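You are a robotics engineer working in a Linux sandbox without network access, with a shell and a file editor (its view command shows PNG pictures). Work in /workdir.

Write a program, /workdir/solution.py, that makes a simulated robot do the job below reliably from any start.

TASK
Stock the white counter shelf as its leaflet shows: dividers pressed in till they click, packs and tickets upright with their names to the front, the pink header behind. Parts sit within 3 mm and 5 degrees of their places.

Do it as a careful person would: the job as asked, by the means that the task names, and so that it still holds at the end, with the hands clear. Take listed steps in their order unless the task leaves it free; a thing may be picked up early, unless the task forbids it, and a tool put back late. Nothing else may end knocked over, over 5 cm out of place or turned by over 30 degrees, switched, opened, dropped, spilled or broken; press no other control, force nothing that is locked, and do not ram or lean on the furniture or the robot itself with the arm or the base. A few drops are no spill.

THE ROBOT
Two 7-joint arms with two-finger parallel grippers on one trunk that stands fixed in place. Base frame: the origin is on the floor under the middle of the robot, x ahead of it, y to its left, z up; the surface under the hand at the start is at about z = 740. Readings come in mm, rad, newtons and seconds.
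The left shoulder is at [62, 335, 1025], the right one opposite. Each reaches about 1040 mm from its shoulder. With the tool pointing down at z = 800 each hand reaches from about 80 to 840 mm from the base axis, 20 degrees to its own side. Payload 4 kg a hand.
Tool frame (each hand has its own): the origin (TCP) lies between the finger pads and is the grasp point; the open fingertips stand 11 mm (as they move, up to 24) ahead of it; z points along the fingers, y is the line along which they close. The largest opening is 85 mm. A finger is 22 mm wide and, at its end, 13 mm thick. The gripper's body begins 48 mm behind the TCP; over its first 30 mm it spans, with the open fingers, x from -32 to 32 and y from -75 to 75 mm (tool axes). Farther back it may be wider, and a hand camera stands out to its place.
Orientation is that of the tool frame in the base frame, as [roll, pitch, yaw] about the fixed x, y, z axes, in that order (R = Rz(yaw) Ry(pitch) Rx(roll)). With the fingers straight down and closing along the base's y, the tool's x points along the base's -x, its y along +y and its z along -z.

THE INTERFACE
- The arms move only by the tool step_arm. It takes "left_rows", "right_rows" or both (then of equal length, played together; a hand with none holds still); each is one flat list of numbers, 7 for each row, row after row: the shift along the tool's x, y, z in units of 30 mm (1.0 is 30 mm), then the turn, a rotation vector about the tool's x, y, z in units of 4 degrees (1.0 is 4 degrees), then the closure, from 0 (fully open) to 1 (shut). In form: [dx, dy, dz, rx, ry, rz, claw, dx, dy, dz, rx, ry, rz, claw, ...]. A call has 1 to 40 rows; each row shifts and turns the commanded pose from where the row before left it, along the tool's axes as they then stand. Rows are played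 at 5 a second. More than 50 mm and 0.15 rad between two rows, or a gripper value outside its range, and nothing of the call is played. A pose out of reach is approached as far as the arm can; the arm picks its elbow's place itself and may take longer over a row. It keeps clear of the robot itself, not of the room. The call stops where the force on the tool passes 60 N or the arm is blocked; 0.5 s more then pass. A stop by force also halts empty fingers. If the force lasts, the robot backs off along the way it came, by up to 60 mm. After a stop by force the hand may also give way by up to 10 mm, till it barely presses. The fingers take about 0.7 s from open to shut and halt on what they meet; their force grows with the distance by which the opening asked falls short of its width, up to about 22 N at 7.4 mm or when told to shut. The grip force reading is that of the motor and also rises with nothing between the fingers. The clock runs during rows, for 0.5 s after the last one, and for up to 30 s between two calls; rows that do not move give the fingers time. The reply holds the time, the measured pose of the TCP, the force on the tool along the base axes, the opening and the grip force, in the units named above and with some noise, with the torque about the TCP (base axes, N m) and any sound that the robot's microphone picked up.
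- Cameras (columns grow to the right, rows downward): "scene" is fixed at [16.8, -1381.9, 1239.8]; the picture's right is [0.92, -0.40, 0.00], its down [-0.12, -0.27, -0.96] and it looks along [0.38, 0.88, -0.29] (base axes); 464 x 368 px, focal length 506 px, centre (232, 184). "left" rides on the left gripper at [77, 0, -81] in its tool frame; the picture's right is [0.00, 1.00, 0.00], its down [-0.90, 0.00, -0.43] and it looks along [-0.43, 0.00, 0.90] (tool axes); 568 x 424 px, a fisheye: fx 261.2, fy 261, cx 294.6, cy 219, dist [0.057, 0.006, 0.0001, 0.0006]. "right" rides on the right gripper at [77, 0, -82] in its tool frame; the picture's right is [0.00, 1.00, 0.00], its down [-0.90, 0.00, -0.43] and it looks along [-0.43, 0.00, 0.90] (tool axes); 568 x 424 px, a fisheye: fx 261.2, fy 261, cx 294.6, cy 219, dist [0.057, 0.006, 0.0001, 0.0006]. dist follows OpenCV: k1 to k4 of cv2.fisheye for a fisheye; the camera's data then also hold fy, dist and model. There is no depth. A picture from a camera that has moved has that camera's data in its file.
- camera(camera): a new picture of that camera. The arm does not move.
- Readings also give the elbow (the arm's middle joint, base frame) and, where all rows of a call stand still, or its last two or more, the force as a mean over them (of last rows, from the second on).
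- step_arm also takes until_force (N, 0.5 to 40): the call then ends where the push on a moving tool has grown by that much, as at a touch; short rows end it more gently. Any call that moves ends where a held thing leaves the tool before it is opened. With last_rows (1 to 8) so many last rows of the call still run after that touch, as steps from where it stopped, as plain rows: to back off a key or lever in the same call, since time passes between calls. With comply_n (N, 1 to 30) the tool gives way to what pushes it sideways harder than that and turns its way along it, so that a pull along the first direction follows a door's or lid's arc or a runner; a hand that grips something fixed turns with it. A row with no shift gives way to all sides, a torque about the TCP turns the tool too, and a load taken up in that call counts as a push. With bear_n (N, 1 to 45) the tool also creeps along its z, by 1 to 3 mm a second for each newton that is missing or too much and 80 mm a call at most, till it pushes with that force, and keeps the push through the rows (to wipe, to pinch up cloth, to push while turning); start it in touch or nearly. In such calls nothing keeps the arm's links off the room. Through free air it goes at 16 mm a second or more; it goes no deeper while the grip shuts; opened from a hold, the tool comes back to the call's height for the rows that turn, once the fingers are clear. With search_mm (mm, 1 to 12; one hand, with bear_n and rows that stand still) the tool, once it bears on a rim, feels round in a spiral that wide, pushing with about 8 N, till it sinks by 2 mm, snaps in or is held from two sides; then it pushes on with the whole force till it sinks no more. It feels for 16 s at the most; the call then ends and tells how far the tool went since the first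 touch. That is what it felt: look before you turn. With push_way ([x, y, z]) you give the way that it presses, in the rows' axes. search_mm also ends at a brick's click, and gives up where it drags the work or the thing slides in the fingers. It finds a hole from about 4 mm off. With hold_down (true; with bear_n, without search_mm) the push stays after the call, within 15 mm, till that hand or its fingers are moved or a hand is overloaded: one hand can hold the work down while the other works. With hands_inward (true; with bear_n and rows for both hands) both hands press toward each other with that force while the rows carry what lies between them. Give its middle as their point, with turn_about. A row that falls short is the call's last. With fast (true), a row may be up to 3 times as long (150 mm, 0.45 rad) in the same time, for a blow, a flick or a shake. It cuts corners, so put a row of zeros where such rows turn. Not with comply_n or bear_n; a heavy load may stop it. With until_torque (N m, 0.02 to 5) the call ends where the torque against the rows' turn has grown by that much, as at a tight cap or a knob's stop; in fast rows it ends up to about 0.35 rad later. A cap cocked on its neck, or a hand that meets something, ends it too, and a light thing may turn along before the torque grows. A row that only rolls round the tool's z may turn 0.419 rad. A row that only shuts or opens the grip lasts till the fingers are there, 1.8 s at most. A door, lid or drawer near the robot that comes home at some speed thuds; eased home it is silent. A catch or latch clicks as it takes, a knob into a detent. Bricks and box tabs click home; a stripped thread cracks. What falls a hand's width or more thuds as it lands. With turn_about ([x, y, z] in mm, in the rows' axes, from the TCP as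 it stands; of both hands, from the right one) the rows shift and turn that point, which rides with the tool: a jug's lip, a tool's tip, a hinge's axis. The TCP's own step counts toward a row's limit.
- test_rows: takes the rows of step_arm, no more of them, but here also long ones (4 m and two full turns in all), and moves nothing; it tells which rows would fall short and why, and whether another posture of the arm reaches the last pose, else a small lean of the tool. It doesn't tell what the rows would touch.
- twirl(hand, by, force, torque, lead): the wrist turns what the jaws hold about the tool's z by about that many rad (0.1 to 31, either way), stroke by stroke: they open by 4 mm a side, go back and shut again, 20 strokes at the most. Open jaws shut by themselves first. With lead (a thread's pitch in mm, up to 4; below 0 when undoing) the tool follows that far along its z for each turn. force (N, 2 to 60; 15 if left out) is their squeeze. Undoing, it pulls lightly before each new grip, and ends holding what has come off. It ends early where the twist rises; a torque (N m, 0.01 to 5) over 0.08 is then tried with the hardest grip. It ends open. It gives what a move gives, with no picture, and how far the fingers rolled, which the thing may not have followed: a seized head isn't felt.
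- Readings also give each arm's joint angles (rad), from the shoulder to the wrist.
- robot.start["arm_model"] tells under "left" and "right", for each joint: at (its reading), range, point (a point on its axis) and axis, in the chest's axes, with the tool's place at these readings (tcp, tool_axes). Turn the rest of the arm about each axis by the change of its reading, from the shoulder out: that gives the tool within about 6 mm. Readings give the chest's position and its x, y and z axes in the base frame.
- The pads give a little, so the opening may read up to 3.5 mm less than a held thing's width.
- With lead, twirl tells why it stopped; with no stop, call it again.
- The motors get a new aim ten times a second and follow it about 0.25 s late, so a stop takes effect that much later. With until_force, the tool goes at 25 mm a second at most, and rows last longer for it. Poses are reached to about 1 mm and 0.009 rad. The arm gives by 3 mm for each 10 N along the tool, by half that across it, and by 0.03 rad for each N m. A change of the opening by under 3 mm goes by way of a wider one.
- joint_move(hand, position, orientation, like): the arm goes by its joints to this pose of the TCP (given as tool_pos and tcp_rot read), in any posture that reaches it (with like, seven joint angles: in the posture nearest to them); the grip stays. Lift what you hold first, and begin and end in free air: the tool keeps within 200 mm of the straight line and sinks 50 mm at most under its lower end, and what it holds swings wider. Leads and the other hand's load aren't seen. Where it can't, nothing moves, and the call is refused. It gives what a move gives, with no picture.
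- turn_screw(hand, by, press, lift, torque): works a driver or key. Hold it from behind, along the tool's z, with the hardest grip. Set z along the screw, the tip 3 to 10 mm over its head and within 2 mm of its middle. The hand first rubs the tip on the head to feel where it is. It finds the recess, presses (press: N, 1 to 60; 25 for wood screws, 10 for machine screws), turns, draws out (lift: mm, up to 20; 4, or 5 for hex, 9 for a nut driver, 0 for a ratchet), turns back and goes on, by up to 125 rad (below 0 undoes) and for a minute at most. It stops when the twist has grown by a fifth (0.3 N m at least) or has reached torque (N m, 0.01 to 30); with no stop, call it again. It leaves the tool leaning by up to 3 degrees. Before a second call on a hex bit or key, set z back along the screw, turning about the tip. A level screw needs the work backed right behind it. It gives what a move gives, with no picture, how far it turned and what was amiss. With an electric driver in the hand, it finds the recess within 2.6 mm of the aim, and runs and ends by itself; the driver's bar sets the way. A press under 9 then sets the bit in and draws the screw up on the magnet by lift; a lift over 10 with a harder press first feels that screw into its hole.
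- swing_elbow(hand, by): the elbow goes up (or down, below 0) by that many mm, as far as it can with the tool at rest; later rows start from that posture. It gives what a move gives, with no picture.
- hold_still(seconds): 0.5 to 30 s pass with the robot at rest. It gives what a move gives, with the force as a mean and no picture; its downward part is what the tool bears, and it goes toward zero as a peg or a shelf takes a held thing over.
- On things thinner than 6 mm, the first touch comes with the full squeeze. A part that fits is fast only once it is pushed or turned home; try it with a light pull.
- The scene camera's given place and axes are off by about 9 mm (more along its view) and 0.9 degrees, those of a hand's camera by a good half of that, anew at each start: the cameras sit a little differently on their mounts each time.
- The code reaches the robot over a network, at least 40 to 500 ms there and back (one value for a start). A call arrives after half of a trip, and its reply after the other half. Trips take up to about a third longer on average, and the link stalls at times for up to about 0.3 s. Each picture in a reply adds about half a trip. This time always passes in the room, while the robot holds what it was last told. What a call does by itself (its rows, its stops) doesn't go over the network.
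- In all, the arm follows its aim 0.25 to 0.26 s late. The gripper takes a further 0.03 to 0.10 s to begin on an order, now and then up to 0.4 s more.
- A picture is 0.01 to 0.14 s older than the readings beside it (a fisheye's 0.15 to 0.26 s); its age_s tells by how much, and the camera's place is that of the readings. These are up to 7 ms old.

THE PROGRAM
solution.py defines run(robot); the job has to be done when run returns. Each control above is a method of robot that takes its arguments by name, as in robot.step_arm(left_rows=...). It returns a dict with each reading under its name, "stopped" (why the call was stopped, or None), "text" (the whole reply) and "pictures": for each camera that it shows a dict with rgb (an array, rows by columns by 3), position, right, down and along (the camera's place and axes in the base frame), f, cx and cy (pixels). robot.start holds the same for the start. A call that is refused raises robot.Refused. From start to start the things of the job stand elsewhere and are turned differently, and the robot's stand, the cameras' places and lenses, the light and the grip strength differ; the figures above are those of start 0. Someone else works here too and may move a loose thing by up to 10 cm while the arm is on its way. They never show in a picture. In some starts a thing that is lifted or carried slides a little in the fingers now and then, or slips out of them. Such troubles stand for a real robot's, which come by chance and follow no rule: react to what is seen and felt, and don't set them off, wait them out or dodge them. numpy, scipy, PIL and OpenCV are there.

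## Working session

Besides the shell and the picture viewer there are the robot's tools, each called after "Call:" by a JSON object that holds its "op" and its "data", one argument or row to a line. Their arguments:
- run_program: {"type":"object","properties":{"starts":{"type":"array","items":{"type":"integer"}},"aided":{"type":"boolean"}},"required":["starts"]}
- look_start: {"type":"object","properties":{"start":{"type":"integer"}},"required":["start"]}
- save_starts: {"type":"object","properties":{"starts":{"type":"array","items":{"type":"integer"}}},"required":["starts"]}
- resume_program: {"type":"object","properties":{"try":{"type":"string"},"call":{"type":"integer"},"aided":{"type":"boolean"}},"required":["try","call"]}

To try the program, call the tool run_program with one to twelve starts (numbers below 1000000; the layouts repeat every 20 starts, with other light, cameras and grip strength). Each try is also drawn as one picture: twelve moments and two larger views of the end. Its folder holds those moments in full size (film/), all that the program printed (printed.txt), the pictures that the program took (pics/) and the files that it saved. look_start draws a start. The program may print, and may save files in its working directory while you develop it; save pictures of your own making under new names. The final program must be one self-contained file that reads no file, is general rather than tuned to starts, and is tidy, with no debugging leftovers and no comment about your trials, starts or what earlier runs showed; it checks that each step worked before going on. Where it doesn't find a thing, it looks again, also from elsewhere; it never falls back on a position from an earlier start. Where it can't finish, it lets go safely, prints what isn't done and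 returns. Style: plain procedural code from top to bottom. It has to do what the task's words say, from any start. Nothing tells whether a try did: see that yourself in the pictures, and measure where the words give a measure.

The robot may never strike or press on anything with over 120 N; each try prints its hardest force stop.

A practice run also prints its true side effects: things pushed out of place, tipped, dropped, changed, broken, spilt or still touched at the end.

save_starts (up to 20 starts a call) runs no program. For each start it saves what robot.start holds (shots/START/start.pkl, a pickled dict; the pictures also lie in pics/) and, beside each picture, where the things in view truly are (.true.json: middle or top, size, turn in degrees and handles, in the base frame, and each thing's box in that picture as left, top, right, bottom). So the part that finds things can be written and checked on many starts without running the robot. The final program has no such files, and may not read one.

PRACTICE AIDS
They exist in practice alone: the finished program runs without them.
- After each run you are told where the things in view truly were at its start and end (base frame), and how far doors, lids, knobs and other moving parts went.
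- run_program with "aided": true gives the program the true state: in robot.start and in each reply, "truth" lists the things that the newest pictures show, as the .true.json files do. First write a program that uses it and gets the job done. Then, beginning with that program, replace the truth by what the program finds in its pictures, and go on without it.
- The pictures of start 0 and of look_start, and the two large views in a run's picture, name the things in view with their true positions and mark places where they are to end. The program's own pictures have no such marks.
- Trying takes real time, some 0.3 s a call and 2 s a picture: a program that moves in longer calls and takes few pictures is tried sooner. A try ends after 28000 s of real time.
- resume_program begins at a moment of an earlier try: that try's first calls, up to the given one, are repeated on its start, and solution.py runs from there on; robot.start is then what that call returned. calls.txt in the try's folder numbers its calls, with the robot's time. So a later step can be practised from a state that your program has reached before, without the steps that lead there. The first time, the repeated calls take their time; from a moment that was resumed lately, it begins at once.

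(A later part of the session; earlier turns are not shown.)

```bash
cd /workdir && cat dev/p3_room.py dev/p4_find.py
```

```text
# The room as far as it is known. Each thing has a kind, a colour and a pose. A part also gets a place,
# and while it is carried, the hand and its pose in that hand's tool frame.

shelf = {'kind': 'shelf', 'colour': 'white'}
fixtures = [{'kind': 'table', 'colour': 'wood', 'pose': shift(z=TABLE)}]
parts = []
work_area = np.zeros((2, 3))
PARKED = {'right': pointing_down(380, -480, 1020, -60), 'left': pointing_down(330, 430, 1020, 55)}
MAP_ORIGIN, MAP_CELL, MAP_SIZE = np.array([0, -900]), 3.0, (350, 600)
CARRY_HEIGHT, CARRY_GAP = 40.0, 12.0


def name(part):
    return part['kind'] if part['kind'] == 'divider' else f"{part['colour']} {part['kind']}"


def all_but(part=None):
    return [thing for thing in fixtures + parts if thing is not part]


def box_corners(kind, pose):
    return apply(pose, np.concatenate([corners(b) for b in BOXES[kind]]))


def bottom(kind, pose):
    return box_corners(kind, pose)[:, 2].min()


@lru_cache
def gripper_points(width):
    camera, wrist = box(38, 100, -28, 28, -125, -68), box(-46, 46, -46, 46, -330, -150)
    return np.concatenate([lattice(b, 6 if b[1, 2] > -50 else 16) for b in gripper_boxes(width) + [camera, wrist]])


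def clearance(points, things):
    """How near the points come to any of the things; below zero where they enter one."""
    nearest = 60.0
    for thing in things:
        local = apply(inv(thing['pose']), points)
        low, high = local.min(0), local.max(0)
        for b in BOXES[thing['kind']]:
            if np.maximum(b[0] - high, low - b[1]).max() < nearest:
                beyond = np.maximum(b[0] - local, local - b[1])
                nearest = min(nearest, (norm(beyond.clip(0), axis=1) + beyond.max(1).clip(max=0)).min())
    return nearest


def room_for(width, poses, things):
    return min(clearance(apply(T, gripper_points(round(width))), things) for T in poses)


def travel(hand, goal):
    """Takes the empty hand to the goal, above everything and, where the leaflet is in the way, in front of it."""
    here, width = tool(hand), asked_opening[hand]
    if max(apart(here, goal)) < 15:
        return move(hand, goal)
    tallest = max([TABLE + 92] + [box_corners(part['kind'], part['pose'])[:, 2].max() for part in parts])
    ends = [shift(z=max(0, tallest + 15 - apply(T, gripper_points(round(width)))[:, 2].min())) @ T for T in (here, goal)]
    for back in (0, 60, 120):
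        stops = [ends[0]] + [shift(-back) @ T for T in ends if back] + [ends[1]]
        if room_for(width, way_through(hand, stops, 45)[2::2] + ends, [f for f in fixtures if f['kind'] == 'leaflet']) > 5:
            break
    else:
        stops = ends
    move(hand, *stops, goal)


def make_way_for(hand):
    """Parks the other hand."""
    other = HANDS[1 - HANDS.index(hand)]
    if apart(tool(other), PARKED[other])[0] > 20:
        travel(other, PARKED[other])


def map_cells(points):
    return np.clip(np.round((points[..., :2] - MAP_ORIGIN) / MAP_CELL).astype(np.int32), 0, np.subtract(MAP_SIZE, 1))


def skyline(things):
    """A map of how high the things stand above the table."""
    heights = np.zeros(MAP_SIZE, np.float32)
    blocks = [apply(thing['pose'], corners(b)) for thing in things for b in BOXES[thing['kind']]]
    for block in sorted(blocks, key=lambda block: block[:, 2].max()):
        cv2.fillConvexPoly(heights, cv2.convexHull(map_cells(block)[:, ::-1].copy()), block[:, 2].max() - TABLE)
    return heights


def beneath(heights, footprint, margin):
    """The map of the greatest height under a footprint, for each place of its origin."""
    cells = np.round(footprint[:, 1::-1] / MAP_CELL).astype(np.int32)
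    pad = round(margin / MAP_CELL)
    half = abs(cells).max() + pad
    kernel = np.zeros((2 * half + 1,) * 2, np.uint8)
    cv2.fillConvexPoly(kernel, cv2.convexHull(cells + half), 1)
    return cv2.dilate(heights, cv2.dilate(kernel, cv2.getStructuringElement(cv2.MORPH_ELLIPSE, (2 * pad + 1,) * 2)))


def route(part, goal):
    """Poses of the tool that bring the held part to the goal, round things rather than high over them.

    The way has two straight legs; the part is turned where they meet."""
    kind, hand, held = part['kind'], part['hand'], part['held']
    ends = tool(hand) @ held, goal
    load = np.r_[box_corners(kind, np.eye(4)), apply(inv(held), corners(centred(22, opening(hand) + 26, 0)))]
    heights = skyline(all_but(part))
    bends = np.r_[[T[:3, 3] for T in ends], lattice(work_area, 15)]
    cost, levels = 0, []
    for T in ends:
        line = T[:3, 3] + np.linspace(0, 1, 120)[:, None, None] * (bends - T[:3, 3])
        under = beneath(heights, load @ T[:3, :3].T, 4)[tuple(map_cells(line).T)].max(1)
        levels.append(np.maximum(under + CARRY_GAP, CARRY_HEIGHT))
        there = np.tile(T @ inv(held), (len(bends), 1, 1))
        there[:, :2, 3] += (bends - T[:3, 3])[:, :2]
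        cost = cost + (norm((bends - T[:3, 3])[:, :2], axis=1) + 30) * levels[-1] + 1e6 * ~in_reach(hand, there)
    swept = np.concatenate([apply(turn('z', angle), load @ T[:3, :3].T) for T in ends for angle in range(0, 360, 15)])
    if apart(*ends)[1] > 3:
        levels.append(np.maximum(beneath(heights, swept, 6)[tuple(map_cells(bends).T)] + CARRY_GAP, levels[1]))
    best = (cost + 150 * levels[-1]).argmin()
    first, second, turning = (levels[i][best] for i in (0, 1, -1))
    stops = [(0, ends[0][:3, 3], first), (0, bends[best], first), (0, bends[best], turning), (1, bends[best], turning),
             (1, bends[best], second), (1, goal[:3, 3], second)]
    poses = []
    for end, (x, y, _), level in stops:
        T = ends[end]
        pose = shift(x - T[0, 3], y - T[1, 3], TABLE + level - bottom(kind, T)) @ T @ inv(held)
        if not poses or max(apart(pose, poses[-1])) > 0.5:
            poses.append(pose)
    note('route', name(part), bends[best][:2], first, turning, second)
    return poses + [goal @ inv(held)]


# Finding things.

READY = {'left': pointing_down(450, 250, 1020, 20), 'right': pointing_down(450, -230, 1020, -20)}
READY_JOINTS = [0.0, 0.3, -0.3, 1.65, 0.1, 1.25, 2.4]
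HALF_TURN = turn('z', 180)
ON_THE_LEVEL, ANY_WAY = [10, 10, 0, 0, 0, 0.2], [10, 10, 10, 0.2, 0.2, 0.2]
IN_RACKS = ('ticket', 'header')

# Places to look from, as x and y from the shelf, height above the table and heading.
SHELF_VIEWS = {'left': [(0, 130, 150, 10), (0, 150, 160, 90), (-50, 170, 170, 180)],
               'right': [(0, -110, 150, -20), (0, 90, 150, 0), (-20, 100, 150, -90), (-50, 0, 170, -180), (0, -130, 160, -90)]}
# Parts of the table: the hand that looks, the area from the shelf, what may stand there, and the views.
AREAS = [('left', box(-200, 230, 180, 520, 0, 0), 'pack',
          [(0, 420, 200, 90), (90, 330, 200, 30), (-60, 350, 200, 30), (-40, 250, 200, 270)]),
         ('right', box(-200, 230, -500, -180, 0, 0), 'pack',
          [(-40, -260, 200, -270), (0, -450, 200, -90), (110, -350, 200, -30), (-60, -330, 200, -30)]),
         ('right', box(-290, -100, -460, -200, 0, 0), 'header',
          [(-230, -320, 170, -30), (-190, -290, 170, -140), (-190, -340, 170, -180)]),
         ('right', box(-290, -100, -190, 120, 0, 0), 'divider',
          [(-180, 70, 150, -270), (-180, -150, 150, -90), (-180, -30, 150, -20)]),
         ('right', box(-290, -130, 20, 360, 0, 0), 'ticket',
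          [(-220, 70, 120, 0), (-220, 170, 120, 0), (-220, 270, 120, 0)])]
STOCK = [('pack', colour) for colour in LANES] * 2 + [('header', 'pink')] + [('ticket', 'mixed')] * 4 + [('divider', 'black')] * 3


def view_from(hand, x, y, height, yaw):
    """A picture from this place, or from as near to it as the arm and the things around allow."""
    T = pointing_down(x, y, TABLE + height, yaw)
    for _ in range(40):
        excess = wrist_turn(hand, T) - np.clip(wrist_turn(hand, T), 4 - WRIST_RANGE, WRIST_RANGE - 4)
        T = T @ turn('z', excess)
        if not reaches(hand, T):
            T = shift(*unit(T[:2, 3] - SHOULDER[hand][:2]) * (12 if extension(hand, T) < 400 else -12)) @ T
        elif room_for(asked_opening[hand], [T], all_but()) < 15:
            T = shift(-8, 0, 12) @ T
        else:
            break
    travel(hand, T)
    return look(hand)


def views_by_shelf(hand, places, offset=(0, 0, 0)):
    make_way_for(hand)
    x, y = shelf['pose'][:2, 3]
    return [view_from(hand, *np.add((x + dx, y + dy, height), offset), yaw) for dx, dy, height, yaw in places]


def standing(kind, headings=range(0, 180, 12)):
    """Upright poses over the origin; tickets and the header stand on the floor of a rack."""
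    height = CORE[kind][2] / 2 if kind == 'shelf' else SIZE[kind][2] / 2 + 8 * (kind in IN_RACKS)
    return [turn('z', angle) @ shift(z=height) for angle in headings]


def lying(kind):
    """Poses over the origin in which a part lies that has fallen over."""
    sides = [turn(axis, 90) for axis in {'divider': 'y', 'pack': 'xy'}.get(kind, 'x')]
    return [turn('z', angle) @ shift(z=-bottom(kind, side)) @ side for side in sides for angle in range(0, 180, 12)]


def get_ready():
    """Brings each arm into the posture that all its moves start from."""
    for hand, T in READY.items():
        asked_opening[hand], mount[hand] = FULL_OPENING, np.eye(4)
        try:
            take(robot.joint_move(hand=hand, position=T[:3, 3].tolist(), like=READY_JOINTS,
                                  orientation=Rotation.from_matrix(T[:3, :3]).as_euler('xyz').tolist()))
        except robot.Refused:
            move(hand, T)


def find_leaflet(views):
    """The leaflet leans back behind the shelf; its lower part shows as grey between wood."""
    spots = lattice(box(85, 175, -200, 200, 0, 0), 5) + shelf['pose'][:3, 3]
    poses = np.array([shift(*spot) for spot in spots]) @ turn('z', -90) @ turn('x', -30)
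    maps = colour_maps(GREYS, views, [shelf])
    paper = [box(160, 202, 0, 0, 5, 60), box(0, 200, 0, 0, 3, 15)]
    around = [box(208, 250, 0, 0, 5, 60), box(0, 200, 0, 0, -15, -3)]
    scores = sum(sign * mean_colour(maps, poses, lattice(b, 8) * [side, 1, 1])[0]
                 for sign, boxes in ((1, paper), (-1, around)) for b in boxes for side in (-1, 1))
    note('leaflet', poses[scores.argmax()][:2, 3] - shelf['pose'][:2, 3], scores.max())
    return {'kind': 'leaflet', 'colour': 'mixed', 'pose': shift(-5) @ poses[scores.argmax()]}


def find_shelf(hand, overview):
    """Measures the shelf's pose, and with it how this hand's camera sits."""
    spots = lattice(box(350, 750, -400, 150, TABLE, TABLE), 12)
    for attempt in range(3):
        guesses = [shelf.get('pose')]
        if attempt or 'pose' not in shelf:
            found = search('shelf', colour_maps(['white'], overview, []), spots, standing('shelf', range(-130, -49, 10)), count=6)
            guesses = [shift(z=TABLE - pose[2, 3]) @ pose for _, pose in found]
            shelf['pose'] = guesses[0]
            fixtures[1:] = shelf, find_leaflet(overview)
        views = views_by_shelf(hand, SHELF_VIEWS[hand], (-15 * attempt, 0, 20 * attempt))
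        for pose in guesses:
            for _ in range(2):
                pose, quality = fit_shelf(views, pose, calibrate=True)
            note('shelf', hand, pose[:2, 3], heading(pose), quality, mount[hand][:3, 3], 1000 * rotvec(mount[hand]))
            if quality > 0.74:
                shelf['pose'] = pose
                fixtures[1:] = shelf, find_leaflet(overview)
                return
            mount[hand] = np.eye(4)
        overview = overview + [view_from(hand, 430, y, 300, heading(READY[hand])) for y in (-200, 0)]
    raise Mishap('the shelf was not found')


def rack_for(part, pose):
    in_rack = part['kind'] in IN_RACKS and tilt(pose) < 10
    return [{'kind': part['kind'] + ' rack', 'colour': 'wood', 'pose': pose}] * int(in_rack)


def likely_side(part, views, pose):
    """Tells a part's sides apart: a pack's by its stripe, a flat part's by the way it stood and would topple."""
    if part['kind'] == 'pack':
        return stripe_score(part, views, pose)
    last = part.get('pose', shelf['pose'])
    toppled = unit((pose - last)[:3, 3] * [1, 1, 0]) + [0, 0, 1]
    return (part['kind'] in IN_RACKS) * (0.3 * pose[:3, 0] @ last[:3, 0] + 0.1 * pose[:3, 2] @ toppled)


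def best_match(part, views, spots, rests, loose=False):
    """Searches for a part by its colour and fits its outline; gives how well it matches, and its pose."""
    others, fits = all_but(part), []
    for other in parts:
        if other is not part:
            spots = spots[norm(spots[:, :2] - other['pose'][:2, 3], axis=1) > 25]
    found = search(part['kind'], colour_maps(colours_of(part), views, others), spots, rests, loose)
    for score, pose in [(score, pose) for score, pose in found[:2] if score > found[0][0] - 0.15]:
        spun = pose @ twist(np.r_[0, 0, 0, np.pi * upward_axis(pose)])
        for guess in [pose, spun] + [pose @ HALF_TURN, spun @ HALF_TURN] * int(tilt(pose) > 45 and part['kind'] != 'divider'):
            fitted, quality = fit_part(part, views, guess, ANY_WAY if loose else ON_THE_LEVEL, others + rack_for(part, guess))
            fits.append((score + quality + likely_side(part, views, fitted), score, quality, fitted))
    _, score, quality, pose = max(fits, key=lambda fit: fit[0])
    note('match', name(part), loose, pose[:3, 3], heading(pose), tilt(pose), score, quality, np.array([fit[0] for fit in fits]))
    return (score + quality) / 2, pose


def find_standing(part, areas, margin):
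    """Looks for a part where and how such parts stand at first; gives how well it matches, and its pose."""
    kind = part['kind']
    spread, step = (12, 6) if kind in IN_RACKS else (48, 12) if kind == 'divider' and not margin else (90, 12)
    rests = standing(kind, range(-90 - spread, -89 + spread, step))
    matches = [best_match(part, views, lattice(grown(area, [margin, margin, 0]) + shelf['pose'][:3, 3], 4 if kind == 'ticket' else 7), rests)
               for (_, area, there, _), views in zip(AREAS, areas) if there == kind]
    return max(matches, key=lambda match: match[0])


def name_tickets(views):
    """Gives the tickets their colours by comparing their faces with each other."""
    faces = [(face_tone(part, views), part) for part in parts if part['kind'] == 'ticket']
    for colour, weights in (('yellow', [0, 1, 0]), ('blue', [-1, -1, 0]), ('white', [0, 0, 1]), ('black', [0, 0, -1])):
        faces.sort(key=lambda face: face[0] @ weights)
        faces.pop()[1]['colour'] = colour


def survey():
    """Finds the shelf, the leaflet and all parts."""
    get_ready()
    overview = [look(hand) for hand in HANDS]
    for hand in ('left', 'right'):
        find_shelf(hand, overview)
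    areas, missing = [[] for _ in AREAS], list(STOCK)
    for attempt, offset in enumerate([(0, 0, 0), (-40, 50, 40), (40, -50, 20)]):
        for (hand, _, kind, places), views in zip(AREAS, areas):
            if kind in dict(missing):
                views += views_by_shelf(hand, places, offset)
        for kind, colour in list(missing):
            part = {'kind': kind, 'colour': colour, 'place': None, 'hand': None, 'done': False}
            match, part['pose'] = find_standing(part, areas, 40 * attempt)
            if match > 0.52 - 0.04 * attempt:
                missing.remove((kind, colour))
                parts.append(part)
                fixtures.extend(rack_for(part, part['pose']))
    if missing:
        raise Mishap('not found: ' + ', '.join(name({'kind': kind, 'colour': colour}) for kind, colour in missing))
    name_tickets(areas[-1])
    middles = np.array([thing['pose'][:3, 3] for thing in parts + [shelf]])
    work_area[:] = box(middles[:, 0].min() + 20, shelf['pose'][0, 3] + 70, middles[:, 1].min(), middles[:, 1].max(), TABLE, TABLE)


def look_around(x, y, height):
    """Pictures of a spot from four sides."""
    hand = 'right' if extension('right', pointing_down(x, y, TABLE + 140, 0)) < 700 else 'left'
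    make_way_for(hand)
    set_opening(hand, FULL_OPENING)
    headings = bearing(hand, shift(x, y)) + np.array([45, 135, 225, 315])
    if wrist_turn(hand, tool(hand)) > 0:
        headings = headings[::-1]
    return [view_from(hand, *apply(shift(x, y) @ turn('z', yaw), [-30, 0, 0])[:2], height, yaw) for yaw in headings]


def find_near(part, views, middle, reach):
    """Looks for a part that may stand, lie or lean, on the table or on the shelf."""
    kind = part['kind']
    spots = lattice(box(-reach, reach, -reach, reach, TABLE, TABLE), 7) + [*middle, 0]
    spots[:, 2] += np.minimum(skyline([shelf])[tuple(map_cells(spots).T)], 20)
    if part['place']:
        spots = np.r_[spots, [apply(shelf['pose'], part['place']) - standing(kind)[0][:3, 3]]]
    upright = best_match(part, views, spots, standing(kind))
    fallen = best_match(part, views, spots, standing(kind) + lying(kind), loose=True)
    if upright[0] > fallen[0] - 0.05:
        return upright
    return fallen[0], levelled(fallen[1]) if tilt(fallen[1]) < 3 else fallen[1]


def find_again(part):
    """Looks for a part that is not where it was, first near there and then farther off."""
    middle = part['pose'][:2, 3]
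    for height, reach in ((150, 130), (130, 50), (240, 280), (140, 50)):
        match, pose = find_near(part, look_around(*middle, height), middle, reach)
        note('again', name(part), pose[:3, 3], heading(pose), tilt(pose), match, truth_error(part, pose))
        if match > (0.62 if reach > 50 else 0.52) and norm(pose[:2, 3] - middle) < 75:
            part['pose'] = pose
            return
        middle = (pose if reach > 50 else part['pose'])[:2, 3]
    raise Mishap(f'the {name(part)} was not found')
```

```bash
cd /workdir && cat dev/p5_job.py
```

```text
# Gripping.

# For each kind: the turn that lays the fingers' line across the part, its width there, the room that the
# open fingers may leave, and places for the TCP in the part's frame with the tool's lean, the best first.
GRIPS = {'divider': (90, 3.0, (20, 11), [(0, 0, 22, 0), (0, 20, 22, 0), (0, -20, 22, 0), (0, 0, 22, 15), (0, 0, 22, -15)]),
         'pack': (0, 43.5, (18, 10, 5), [(0, 0, 38, 0), (18, 0, 38, 0), (-18, 0, 38, 0), (0, 0, 38, 15), (0, 0, 38, -15)]),
         'ticket': (90, 56.0, (9,), [(0, -3.5, 18, 0)]),
         'header': (0, 4.0, (20,), [(0, 0, 24, 0), (0, 0, 24, 15), (0, 0, 24, -15)])}
# How far from its middle a fallen part is taken, to leave room for the other hand.
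ASIDE = {'divider': 40, 'pack': 26, 'ticket': 0, 'header': 50}
HOVER = {'divider': 40, 'pack': 36, 'ticket': 36, 'header': 44}


def has_fallen(pose):
    return upward_axis(pose)[2] == 0


def upright_grips(kind):
    """Ways to hold a part from its top. A grip has the tool's pose in the part's frame."""
    across, width, spares, points = GRIPS[kind]
    return [{'pose': shift(x, y, z) @ turn('z', across + half) @ DOWN @ turn('y', lean * (-1 if half else 1)),
             'width': width, 'opening': width + spare, 'slack': 0, 'cost': 0.3 * i + 0.15 * j}
            for i, (x, y, z, lean) in enumerate(points) for j, spare in enumerate(spares) for half in (0, 180)]


def side_grips(kind, up):
    """Ways to take a fallen part across its height. At a thin one the fingertips go down to what it lies on."""
    width, along, grips = SIZE[kind][2], np.cross(up, [0, 0, 1]), []
    thickness, length = abs(up) @ CORE[kind], abs(along) @ CORE[kind]
    level = -4 if thickness < 10 else thickness / 2 - 20
    for spare, side, half in product((12, 6), (-1, 1), (-1, 1)):
        T = shift(*up * (level + fingertip(width + spare)) + along * side * ASIDE[kind] * (length > 50))
        T[:3, :3] = np.c_[along * half, [0, 0, half], -up]
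        grips.append({'pose': T, 'width': width, 'opening': width + spare, 'slack': 7 * (thickness < 10), 'cost': 0.3 * (spare < 12)})
    return grips


def choose_grip(hand, part, pose, goals):
    """The grip with enough room that this hand can take in this pose and bring to one of the goals, with that goal."""
    kind, others, best, best_score = part['kind'], all_but(part), None, 0
    for grip in side_grips(kind, upward_axis(pose)) if has_fallen(pose) else upright_grips(kind):
        T, ends = pose @ grip['pose'], [(goal, goal @ grip['pose']) for goal in goals]
        ends = [(goal, end) for goal, end in ends if reaches(hand, end, shift(z=30) @ end)]
        if ends and tilt(T) > 125 and reaches(hand, T, T @ shift(z=-HOVER[kind])):
            goal, end = min(ends, key=lambda end: abs(wrist_turn(hand, end[1]) - wrist_turn(hand, T)))
            room = room_for(grip['opening'], [T @ shift(z=-grip['slack'])], others)
            wrists = abs(wrist_turn(hand, T)) + abs(wrist_turn(hand, end))
            score = min(room, 4) + 0.02 * min(room, 30) + 4 - grip['cost'] - 0.002 * wrists
            if room > -1 and score > best_score:
                best, best_score = (grip, goal), score
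    return best


def best_fit(part, views, guesses, give, about=None):
    """The best of the fine fits from several guesses; the first has a small lead."""
    fits = [fit_part(part, views, guess, give, all_but(part), rough=False, about=about) for guess in guesses]
    note('fits', np.array([f[1] for f in fits]))
    return max(fits, key=lambda fit: fit[1] + 0.04 * (fit is fits[0]))


def look_before_grip(hand, part, grip):
    """Brings the open hand just over the part and measures where it is now."""
    kind = part['kind']
    make_way_for(hand)
    set_opening(hand, grip['opening'])
    for _ in range(3):
        before = part['pose']
        travel(hand, before @ grip['pose'] @ shift(z=-HOVER[kind]))
        views, across = [look(hand)], (before @ grip['pose'])[:2, 0 if kind == 'ticket' else 1]
        guesses = [shift(*across * step) @ before for step in (0, 3, -3)]
        if kind == 'pack':
            pose, quality = fit_part(part, views, before, ON_THE_LEVEL, all_but(part))
        elif kind == 'header' and not has_fallen(before):
            pose, quality = best_fit(part, views, guesses, [0.7, 5, 0, 0, 0, 0.05], about=before)
        else:
            pose, quality = best_fit(part, views, guesses, ON_THE_LEVEL)
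        score = contrast(colour_maps(colours_of(part), views, all_but(part)), kind, pose[None])[0]
        note('hover', name(part), (inv(before) @ pose)[:3, 3], heading(inv(before) @ pose), quality, score, truth_error(part, pose))
        if quality < 0.5:
            raise Mishap(f'the {name(part)} is not where it was')
        part['pose'] = pose
        if max(apart(pose, before)) < 3.5:
            return


def holds(hand, width):
    return max(0.5 * width, width - 5) < opening(hand) < width + 4


def check_held(part):
    part['pose'] = tool(part['hand']) @ part['held']
    if not holds(part['hand'], part['width']):
        raise Mishap(f'the {name(part)} is not in the fingers')


def close_on(hand, part, grip):
    """Goes the last way to the grip and shuts the fingers; gives the part's pose in the tool frame."""
    T = part['pose'] @ grip['pose']
    if not feel(hand, T, 5, 2 if grip['slack'] else 4):
        settle(hand, T)
    elif apart(tool(hand), T)[0] > grip['slack'] + 1:
        raise Mishap(f'the fingers met something at the {name(part)}')
    off = inv(tool(hand)) @ T
    set_opening(hand, 0)
    note('closed', name(part), hand, off[:3, 3], opening(hand), reading[hand + '_ft_force'])
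    return twist([off[0, 3], 0, off[2, 3], 0, rotvec(off)[1], 0]) @ inv(grip['pose'])


def pick_up(hand, part, grip, goal):
    look_before_grip(hand, part, grip)
    part.update(held=close_on(hand, part, grip), hand=hand, goal=goal, width=grip['width'],
                sure=tilt(part['pose']) < 0.5, pressed=False, clicked=False)
    check_held(part)


def carry(part, goal):
    move(part['hand'], *route(part, goal), speed=30)
    check_held(part)


def let_go(part):
    """Opens the fingers a little and draws them back off the part."""
    check_held(part)
    hand, part['hand'] = part['hand'], None
    set_opening(hand, part['width'] + (4.5 if part['kind'] == 'pack' else 9))
    move(hand, tool(hand) @ shift(z=-38), speed=6)


def set_down(part, pose):
    """Lowers the part until it stands; it may have slid down in the fingers on its way."""
    hand, aim = part['hand'], pose @ inv(part['held'])
    if not feel(hand, shift(z=13) @ aim, 5, 3):
        settle(hand, shift(z=13) @ aim, 0.6)
    touched = feel(hand, shift(z=-7) @ aim, 3, 1)
    gap = tool(hand)[2, 3] - aim[2, 3]
    note('set down', touched, (inv(pose) @ tool(hand) @ part['held'])[:3, 3], truth_error(part, pose))
    if not touched or gap > 16:
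        raise Mishap(f'the {name(part)} does not stand where it should')
    part['held'] = inv(tool(hand)) @ shift(z=-gap) @ tool(hand) @ part['held']
    let_go(part)


def free_poses(part, hand):
    """Poses in which the part would rest on the bare table within easy reach of this hand, the nearest first."""
    kind, heights, found = part['kind'], skyline(all_but(part)), []
    spots = lattice(work_area, 15)
    spots = spots[abs(norm(spots[:, :2] - SHOULDER[hand][:2], axis=1) - 490) < 190]
    for angle in (0, 45, -45, 90, -90):
        rest = turn('z', angle) @ shift(*-part['pose'][:3, 3]) @ levelled(part['pose'])
        rest = shift(z=-bottom(kind, rest)) @ rest
        free = spots[beneath(heights, box_corners(kind, rest), 32)[tuple(map_cells(spots).T)] < 1]
        found += [(norm(spot - part['pose'][:3, 3]) + 0.3 * abs(angle), shift(*spot) @ rest) for spot in free]
    return [pose for _, pose in sorted(found, key=lambda item: item[0])]


def put_aside(part):
    """Sets the part down on the table; one that did not stand upright before is then looked at anew."""
    carry(part, shift(z=25) @ part['goal'])
    set_down(part, part['goal'])
    if not part['sure']:
        find_again(part)


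def choose_free_goal(part):
    """Gives the held part a goal on the table, from where it can be taken anew."""
    hand, held = part['hand'], part['held']
    for goal in free_poses(part, 'left' if has_fallen(part['pose']) else 'right'):
        if reaches(hand, goal @ inv(held), shift(z=40) @ goal @ inv(held)):
            return part.update(goal=goal, sure=False)
    raise Mishap(f'there is no room for the {name(part)}')


def next_grip(part, pose):
    """The right hand takes an upright part for its seat, the left hand a fallen one, to pass it over."""
    hand, goals = ('left', [pose]) if has_fallen(pose) else ('right', seats(part))
    return hand, choose_grip(hand, part, pose, goals)


def take_hold(part):
    """Picks the part up for its next step or, if that cannot be done from here, for a better spot on the table."""
    hand, choice = next_grip(part, part['pose'])
    if choice and has_fallen(part['pose']):
        return pick_up(hand, part, choice[0], None)
    if choice and (tilt(part['pose']) < 0.5 or part['kind'] in IN_RACKS):
        return pick_up(hand, part, *choice)
    for goal in free_poses(part, hand)[:300:3]:
        for mover in HANDS:
            choice = choose_grip(mover, part, part['pose'], [goal])
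            if choice and next_grip(part, goal)[1]:
                return pick_up(mover, part, *choice)
    raise Mishap(f'no hand can take the {name(part)}')


def meeting(part):
    """Where the hands can meet, each leaning toward the other: the part's pose and the right hand's grip."""
    left = inv(part['held'])
    grips = sorted(upright_grips(part['kind']), key=lambda grip: grip['cost'] - min(apart(grip['pose'], left)[0], 58))
    grips = [grip for grip in grips if np.allclose(grip['pose'][:3, 3], grips[0]['pose'][:3, 3]) and grip['cost'] == grips[0]['cost']]
    for height, azimuth in product((110, 150, 200), (0, -20, 20, -40, 40)):
        pose = shift(max(420, shelf['pose'][0, 3] - 140), -20, TABLE + height)
        ways = apply(turn('z', azimuth), [[0, -1, -1], [0, 1, -1]])
        pose[:3, :3] = Rotation.align_vectors(unit(ways), [left[:3, 2], [0, 0, -1]])[0].as_matrix()
        for grip in sorted(grips, key=lambda grip: abs(wrist_turn('right', pose @ grip['pose']))):
            tools = pose @ left, pose @ grip['pose']
            if (room_for(FULL_OPENING, tools, all_but(part)) > 12 and all(map(reaches, ('left', 'right'), tools))
                    and can_move('left', tools[0]) and can_move('right', tools[1] @ shift(z=-80), tools[1])):
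                return pose, grip
    raise Mishap(f'the hands cannot pass the {name(part)}')


def hand_over(part):
    """Passes a fallen part from the left hand to the right, which takes it by its top and turns it upright."""
    make_way_for('left')
    pose, grip = meeting(part)
    note('meeting', pose[:3, 3], grip['pose'][:3, 3], wrist_turn('left', pose @ inv(part['held'])), wrist_turn('right', pose @ grip['pose']))
    carry(part, shift(*(pose - part['pose'])[:3, 3]) @ part['pose'])
    move('left', pose @ inv(part['held']), speed=25)
    check_held(part)
    set_opening('right', grip['opening'])
    clear = part['pose'] @ grip['pose'] @ shift(z=-80)
    travel('right', clear)
    try:
        held = close_on('right', part, grip)
        if not holds('right', grip['width']):
            raise Mishap(f'the right hand did not get the {name(part)}')
    except Mishap:
        set_opening('right', grip['opening'])
        move('right', clear, speed=15)
        raise
    set_opening('left', part['width'] + 12)
    part.update(hand='right', held=held, width=grip['width'])
    move('left', tool('left') @ shift(z=-80), speed=12)
    make_way_for('right')
    check_held(part)
    T = tool('right')
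    move('right', pointing_down(*T[:3, 3], heading(T)), speed=25)
    check_held(part)
    if part['kind'] in IN_RACKS:
        part['goal'] = min(seats(part), key=lambda seat: abs(wrist_turn('right', seat @ inv(held))))
    else:
        choose_free_goal(part)


# Stocking the shelf.

# How far above its seat a part may come to rest on a rim, and where round the seat the mouth is felt for.
RIM = {'divider': 17.0, 'ticket': 11.0, 'header': 16.0}
FEELING = [(0, 0), (0, 1.1), (0, -1.1), (1.3, 0), (-1.3, 0), (0, 2.2), (0, -2.2), (0, 0), (2.5, 0.6), (-2.5, 0.6), (0, 3.3), (0, -3.3)]
PACK_SHORT, PUSH_LEAN = 6.0, 18.0
ATTEMPTS = 9


def places_of(part):
    """The places that the leaflet shows for such a part, in the shelf's frame, in the order of filling."""
    u = LANES.get(part['colour'])
    return {'divider': [(96, 0, 37), (0, 0, 37), (-96, 0, 37)], 'pack': [(u, 29, 55.75), (u, -29, 55.75)],
            'ticket': [(u, -75, 29)], 'header': [(0, 68, 106)]}[part['kind']]


def seats(part):
    """The poses in which a part is where it belongs."""
    seat = shelf['pose'] @ shift(*part['place'])
    return [seat, seat @ HALF_TURN] if part['kind'] in ('divider', 'header') else [seat]


def nearest_seat(part, pose=None):
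    return min(seats(part), key=lambda seat: apart(seat, part['pose'] if pose is None else pose)[1])


def in_place(part):
    """Whether the part is at its seat; one that has been set right before is given more of the tolerance."""
    distance, angle = apart(part['pose'], nearest_seat(part))
    limit = 2.2 if part['looks'] < 2 else 2.9
    return not part['hand'] and distance < limit and angle < 1.6 * limit and (part['kind'] != 'divider' or part['clicked'])


def put_in_slot(part):
    """Lowers a divider, ticket or header into its groove or slot, feeling for the mouth."""
    kind, hand, seat = part['kind'], part['hand'], nearest_seat(part, part['goal'])
    axes, above, rim = shelf['pose'][:3, :3], RIM[kind] + 13, RIM[kind]
    carry(part, shift(*axes @ [0, -8 if kind == 'divider' else 0, above]) @ seat)
    for du, dv in FEELING:
        aim = shift(*axes @ [du, dv + 0.5 * (kind == 'divider'), 0]) @ seat @ inv(part['held'])
        settle(hand, shift(z=above) @ aim, 0.55)
        feel(hand, shift(z=-5) @ aim, 4, 1)
        gap = tool(hand)[2, 3] - aim[2, 3]
        note('mouth', name(part), du, dv, gap, (inv(shelf['pose']) @ tool(hand) @ part['held'])[:3, 3] - part['place'], truth_error(part, seat))
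        if kind == 'divider' and 3 < gap < 15 and not has_clicked():
            feel(hand, shift(z=-gap - 5) @ tool(hand), 10, 1)
            gap = tool(hand)[2, 3] - aim[2, 3]
            note('deeper', gap)
        if (gap < 7.5 or has_clicked()) if kind == 'divider' else gap < max(RIM[kind] - 1.5, rim - RIM[kind] + 3):
            let_go(part)
            part['pose'] = seat
            return
        rim = max(rim, gap)
        move(hand, shift(z=max(above - gap, 6)) @ tool(hand), speed=8)
        check_held(part)
    raise Mishap(f'the {name(part)} did not go in')


def has_clicked():
    """A divider snaps into its groove, and pops when it comes loose again."""
    sounds = ' '.join(heard)
    return sounds.rfind('snap') > sounds.rfind('pop')


def awaits_press(part):
    distance, angle = apart(part['pose'], nearest_seat(part))
    return part['kind'] == 'divider' and not part['pressed'] and distance < 6 and angle < 5


def press_home(part):
    """Presses a divider down with the shut fingertips till it has clicked."""
    hand, seat, part['pressed'] = 'right', nearest_seat(part), True
    tops = [each @ shift(z=SIZE['divider'][2] / 2 + fingertip(0)) @ DOWN for each in seats(part)]
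    top = min(tops, key=lambda T: abs(wrist_turn(hand, T)))
    make_way_for(hand)
    set_opening(hand, 0)
    travel(hand, shift(z=12) @ top)
    for force in (10, 20):
        feel(hand, shift(z=-10) @ top, force, 1.5)
        if has_clicked():
            break
    gap = tool(hand)[2, 3] - top[2, 3]
    move(hand, shift(z=30) @ tool(hand), speed=15)
    note('pressed', gap, [h for h in heard if h], truth_error(part, seat))
    if not has_clicked() or abs(gap) > 4:
        raise Mishap('the divider has not clicked')
    part.update(pose=seat, clicked=True)


def put_in_lane(part):
    """Brings a pack in over the lane's front and stands it short of its seat, to leave room for the rear finger."""
    hand, seat, lift = part['hand'], seats(part)[0], shift(z=26)
    before, short = seat @ shift(y=-108 - part['place'][1]), seat @ shift(y=-PACK_SHORT)
    carry(part, lift @ before)
    settle(hand, lift @ before @ inv(part['held']), 1.2)
    if feel(hand, lift @ short @ inv(part['held']), 7, 5):
        move(hand, lift @ before @ inv(part['held']), speed=15)
        raise Mishap(f'the {name(part)} met something')
    set_down(part, short)


def stands_short(part):
    off = inv(nearest_seat(part)) @ part['pose']
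    return (part['kind'] == 'pack' and not in_place(part) and -13 < off[1, 3] < 1 and abs(off[::2, 3]).max() < 2
            and tilt(off) < 5 and abs(heading(off)) < 10)


def push_home(part):
    """Slides a pack back to its seat with the fingertips, low on its front so that it does not tip."""
    hand, seat = 'right', seats(part)[0]
    fingers = shift(0, -22, -18) @ turn('x', PUSH_LEAN) @ turn('z', -90) @ DOWN @ shift(-11, 0, -fingertip(26))
    before = seat @ shift(y=(inv(seat) @ part['pose'])[1, 3] - 7) @ fingers
    if room_for(26, [before], all_but(part)) < -1:
        raise Mishap(f'there is no room to push the {name(part)}')
    make_way_for(hand)
    set_opening(hand, 26)
    travel(hand, shift(z=25) @ before)
    stuck = feel(hand, before, 5, 5) or feel(hand, seat @ fingers, 6, 1.5)
    note('pushed', name(part), stuck, (inv(seat) @ tool(hand) @ inv(fingers))[:3, 3], truth_error(part, seat))
    move(hand, shift(z=max(0, (tool(hand) - before)[2, 3])) @ before, shift(z=70) @ before, speed=15)
    if stuck:
        raise Mishap(f'the fingers met something at the {name(part)}')
    part['pose'] = seat


def follow_shelf(views):
    """The shelf stands loose; if it has been nudged, what is in it has gone along."""
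    pose, quality = fit_shelf(views, shelf['pose'], parts)
    note('shelf check', (inv(shelf['pose']) @ pose)[:2, 3], heading(inv(shelf['pose']) @ pose), quality)
    if quality > 0.6:
        for part in parts:
            if part['place'] and apart(part['pose'], nearest_seat(part))[0] < 15:
                part['pose'] = pose @ inv(shelf['pose']) @ part['pose']
        shelf['pose'] = pose


def measure_at_seat(part, views):
    """A pack may be shifted on its lane's floor; a ticket or the header may also lean in its slot."""
    foot = nearest_seat(part) @ shift(z=-SIZE[part['kind']][2] / 2)
    if part['kind'] == 'pack':
        offsets, give = [shift(y=dv) for dv in (0, -4, 4, -8)], [3, 3, 0, 0, 0, 0.05]
    else:
        offsets, give = [turn('x', lean) for lean in (0, -5, 5)], [2, 0.7, 0, 0.05, 0, 0.01]
    pose, quality = best_fit(part, views, [foot @ offset @ inv(foot) @ nearest_seat(part) for offset in offsets], give, foot)
    note('measure', name(part), (inv(nearest_seat(part)) @ pose)[:3, 3], np.degrees(rotvec(inv(nearest_seat(part)) @ pose)), quality, 'TRUE', truth_error(part, nearest_seat(part)))
    return pose, quality


def inspect(part):
    """Measures how the shelf stands and how the part sits in it; for a divider its click tells more."""
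    x, y, z = nearest_seat(part)[:3, 3]
    make_way_for('right')
    views = [view_from('right', x - 35, y + dy, z - TABLE + 85, -25) for dy in (-75, 45)]
    follow_shelf(views)
    part['looks'] += 1
    if part['kind'] != 'divider':
        part['pose'], quality = measure_at_seat(part, views)
        if quality < 0.4:
            raise Mishap(f'the {name(part)} is not seen in its place')
    part['done'] = in_place(part)


def advance(part):
    """Takes the next step that brings the part toward its seat."""
    if not part['hand']:
        step = inspect if in_place(part) else push_home if stands_short(part) else press_home if awaits_press(part) else take_hold
    elif part['goal'] is None:
        step = hand_over
    elif apart(part['goal'], seats(part)[0])[0] > 20:
        step = put_aside
    else:
        step = put_in_lane if part['kind'] == 'pack' else put_in_slot
    step(part)


def raise_hands():
    for hand in HANDS:
        if tool(hand)[2, 3] < TABLE + 140:
            play(hand, way_through(hand, [shift(z=TABLE + 140 - tool(hand)[2, 3]) @ tool(hand)], 15))


def recover(part):
    """After a mishap: a part that is still held is set down to be taken anew, any other is looked for."""
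    hand = part['hand']
    if hand:
        set_opening(hand, 0)
        part['pose'] = tool(hand) @ part['held']
        if not holds(hand, part['width']):
            note('DROPPED', name(part), part['pose'][:3, 3], opening(hand), truth_now(part))
            part['hand'] = None
            set_opening(hand, opening(hand) + 8)
    raise_hands()
    if not part['hand']:
        find_again(part)
    elif part['kind'] not in IN_RACKS or part['goal'] is None:
        check_held(part)
        choose_free_goal(part)


def release(part):
    """Lowers a part that cannot be put in onto whatever is below it, and lets go."""
    hand, part['hand'] = part['hand'], None
    with suppress(Mishap, robot.Refused):
        feel(hand, shift(z=TABLE - tool(hand)[2, 3]) @ tool(hand), 4, 4)
    with suppress(Mishap, robot.Refused):
        set_opening(hand, opening(hand) + 9)
        raise_hands()


def put_in(part):
    """Brings one part to its seat, whatever happens on the way."""
    heard.clear()
    for attempt in range(ATTEMPTS):
        try:
            if attempt:
                recover(part)
            for _ in range(12):
                advance(part)
                if part['done']:
                    return
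        except (Mishap, robot.Refused) as mishap:
            print(f'Trying again: {mishap}.')
            note('MISHAP', mishap)
            if ('not found' in str(mishap) or 'no hand' in str(mishap)) and attempt > 1: break
    if part['hand']:
        release(part)


def stock(kind):
    """Puts in all parts of a kind: the rear places first, and of these the one whose part stands nearest."""
    waiting = [part for part in parts if part['kind'] == kind]
    while waiting:
        taken = [part['place'] for part in parts]
        free = [next(place for place in places_of(part) if place not in taken) for part in waiting]
        distances = norm(apply(inv(shelf['pose']), [part['pose'][:3, 3] for part in waiting]) - [60, -160, 0], axis=1)
        k = min(range(len(waiting)), key=lambda k: (-free[k][1], distances[k]))
        part = waiting.pop(k)
        part.update(place=free[k], looks=0, pressed=False, clicked=False)
        put_in(part)


def check_all():
    """Looks over the stocked shelf, and sees to any part that later work has disturbed."""
    views = views_by_shelf('right', [(-60, y, 165, -20) for y in (-150, -50, 50, 150)])
    follow_shelf(views)
    for part in parts:
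        if part['done'] and part['kind'] != 'divider':
            pose, quality = measure_at_seat(part, views)
            distance, angle = apart(pose, nearest_seat(part))
            if quality < 0.35 or distance > 3 or angle > 5:
                part['done'] = False
                put_in(part)


def run(the_robot):
    global robot
    robot = the_robot
    reading.update(robot.start)
    try:
        survey()
        for kind in ('divider', 'pack', 'ticket', 'header'):
            stock(kind)
        check_all()
        travel('right', PARKED['right'])
    except (Mishap, robot.Refused) as mishap:
        print(f'Stopped: {mishap}.')
    undone = [name(part) for part in parts if not part['done']]
    print('Not done: ' + (', '.join(undone) or 'the whole job') if undone or not parts else 'The shelf is stocked.')
```

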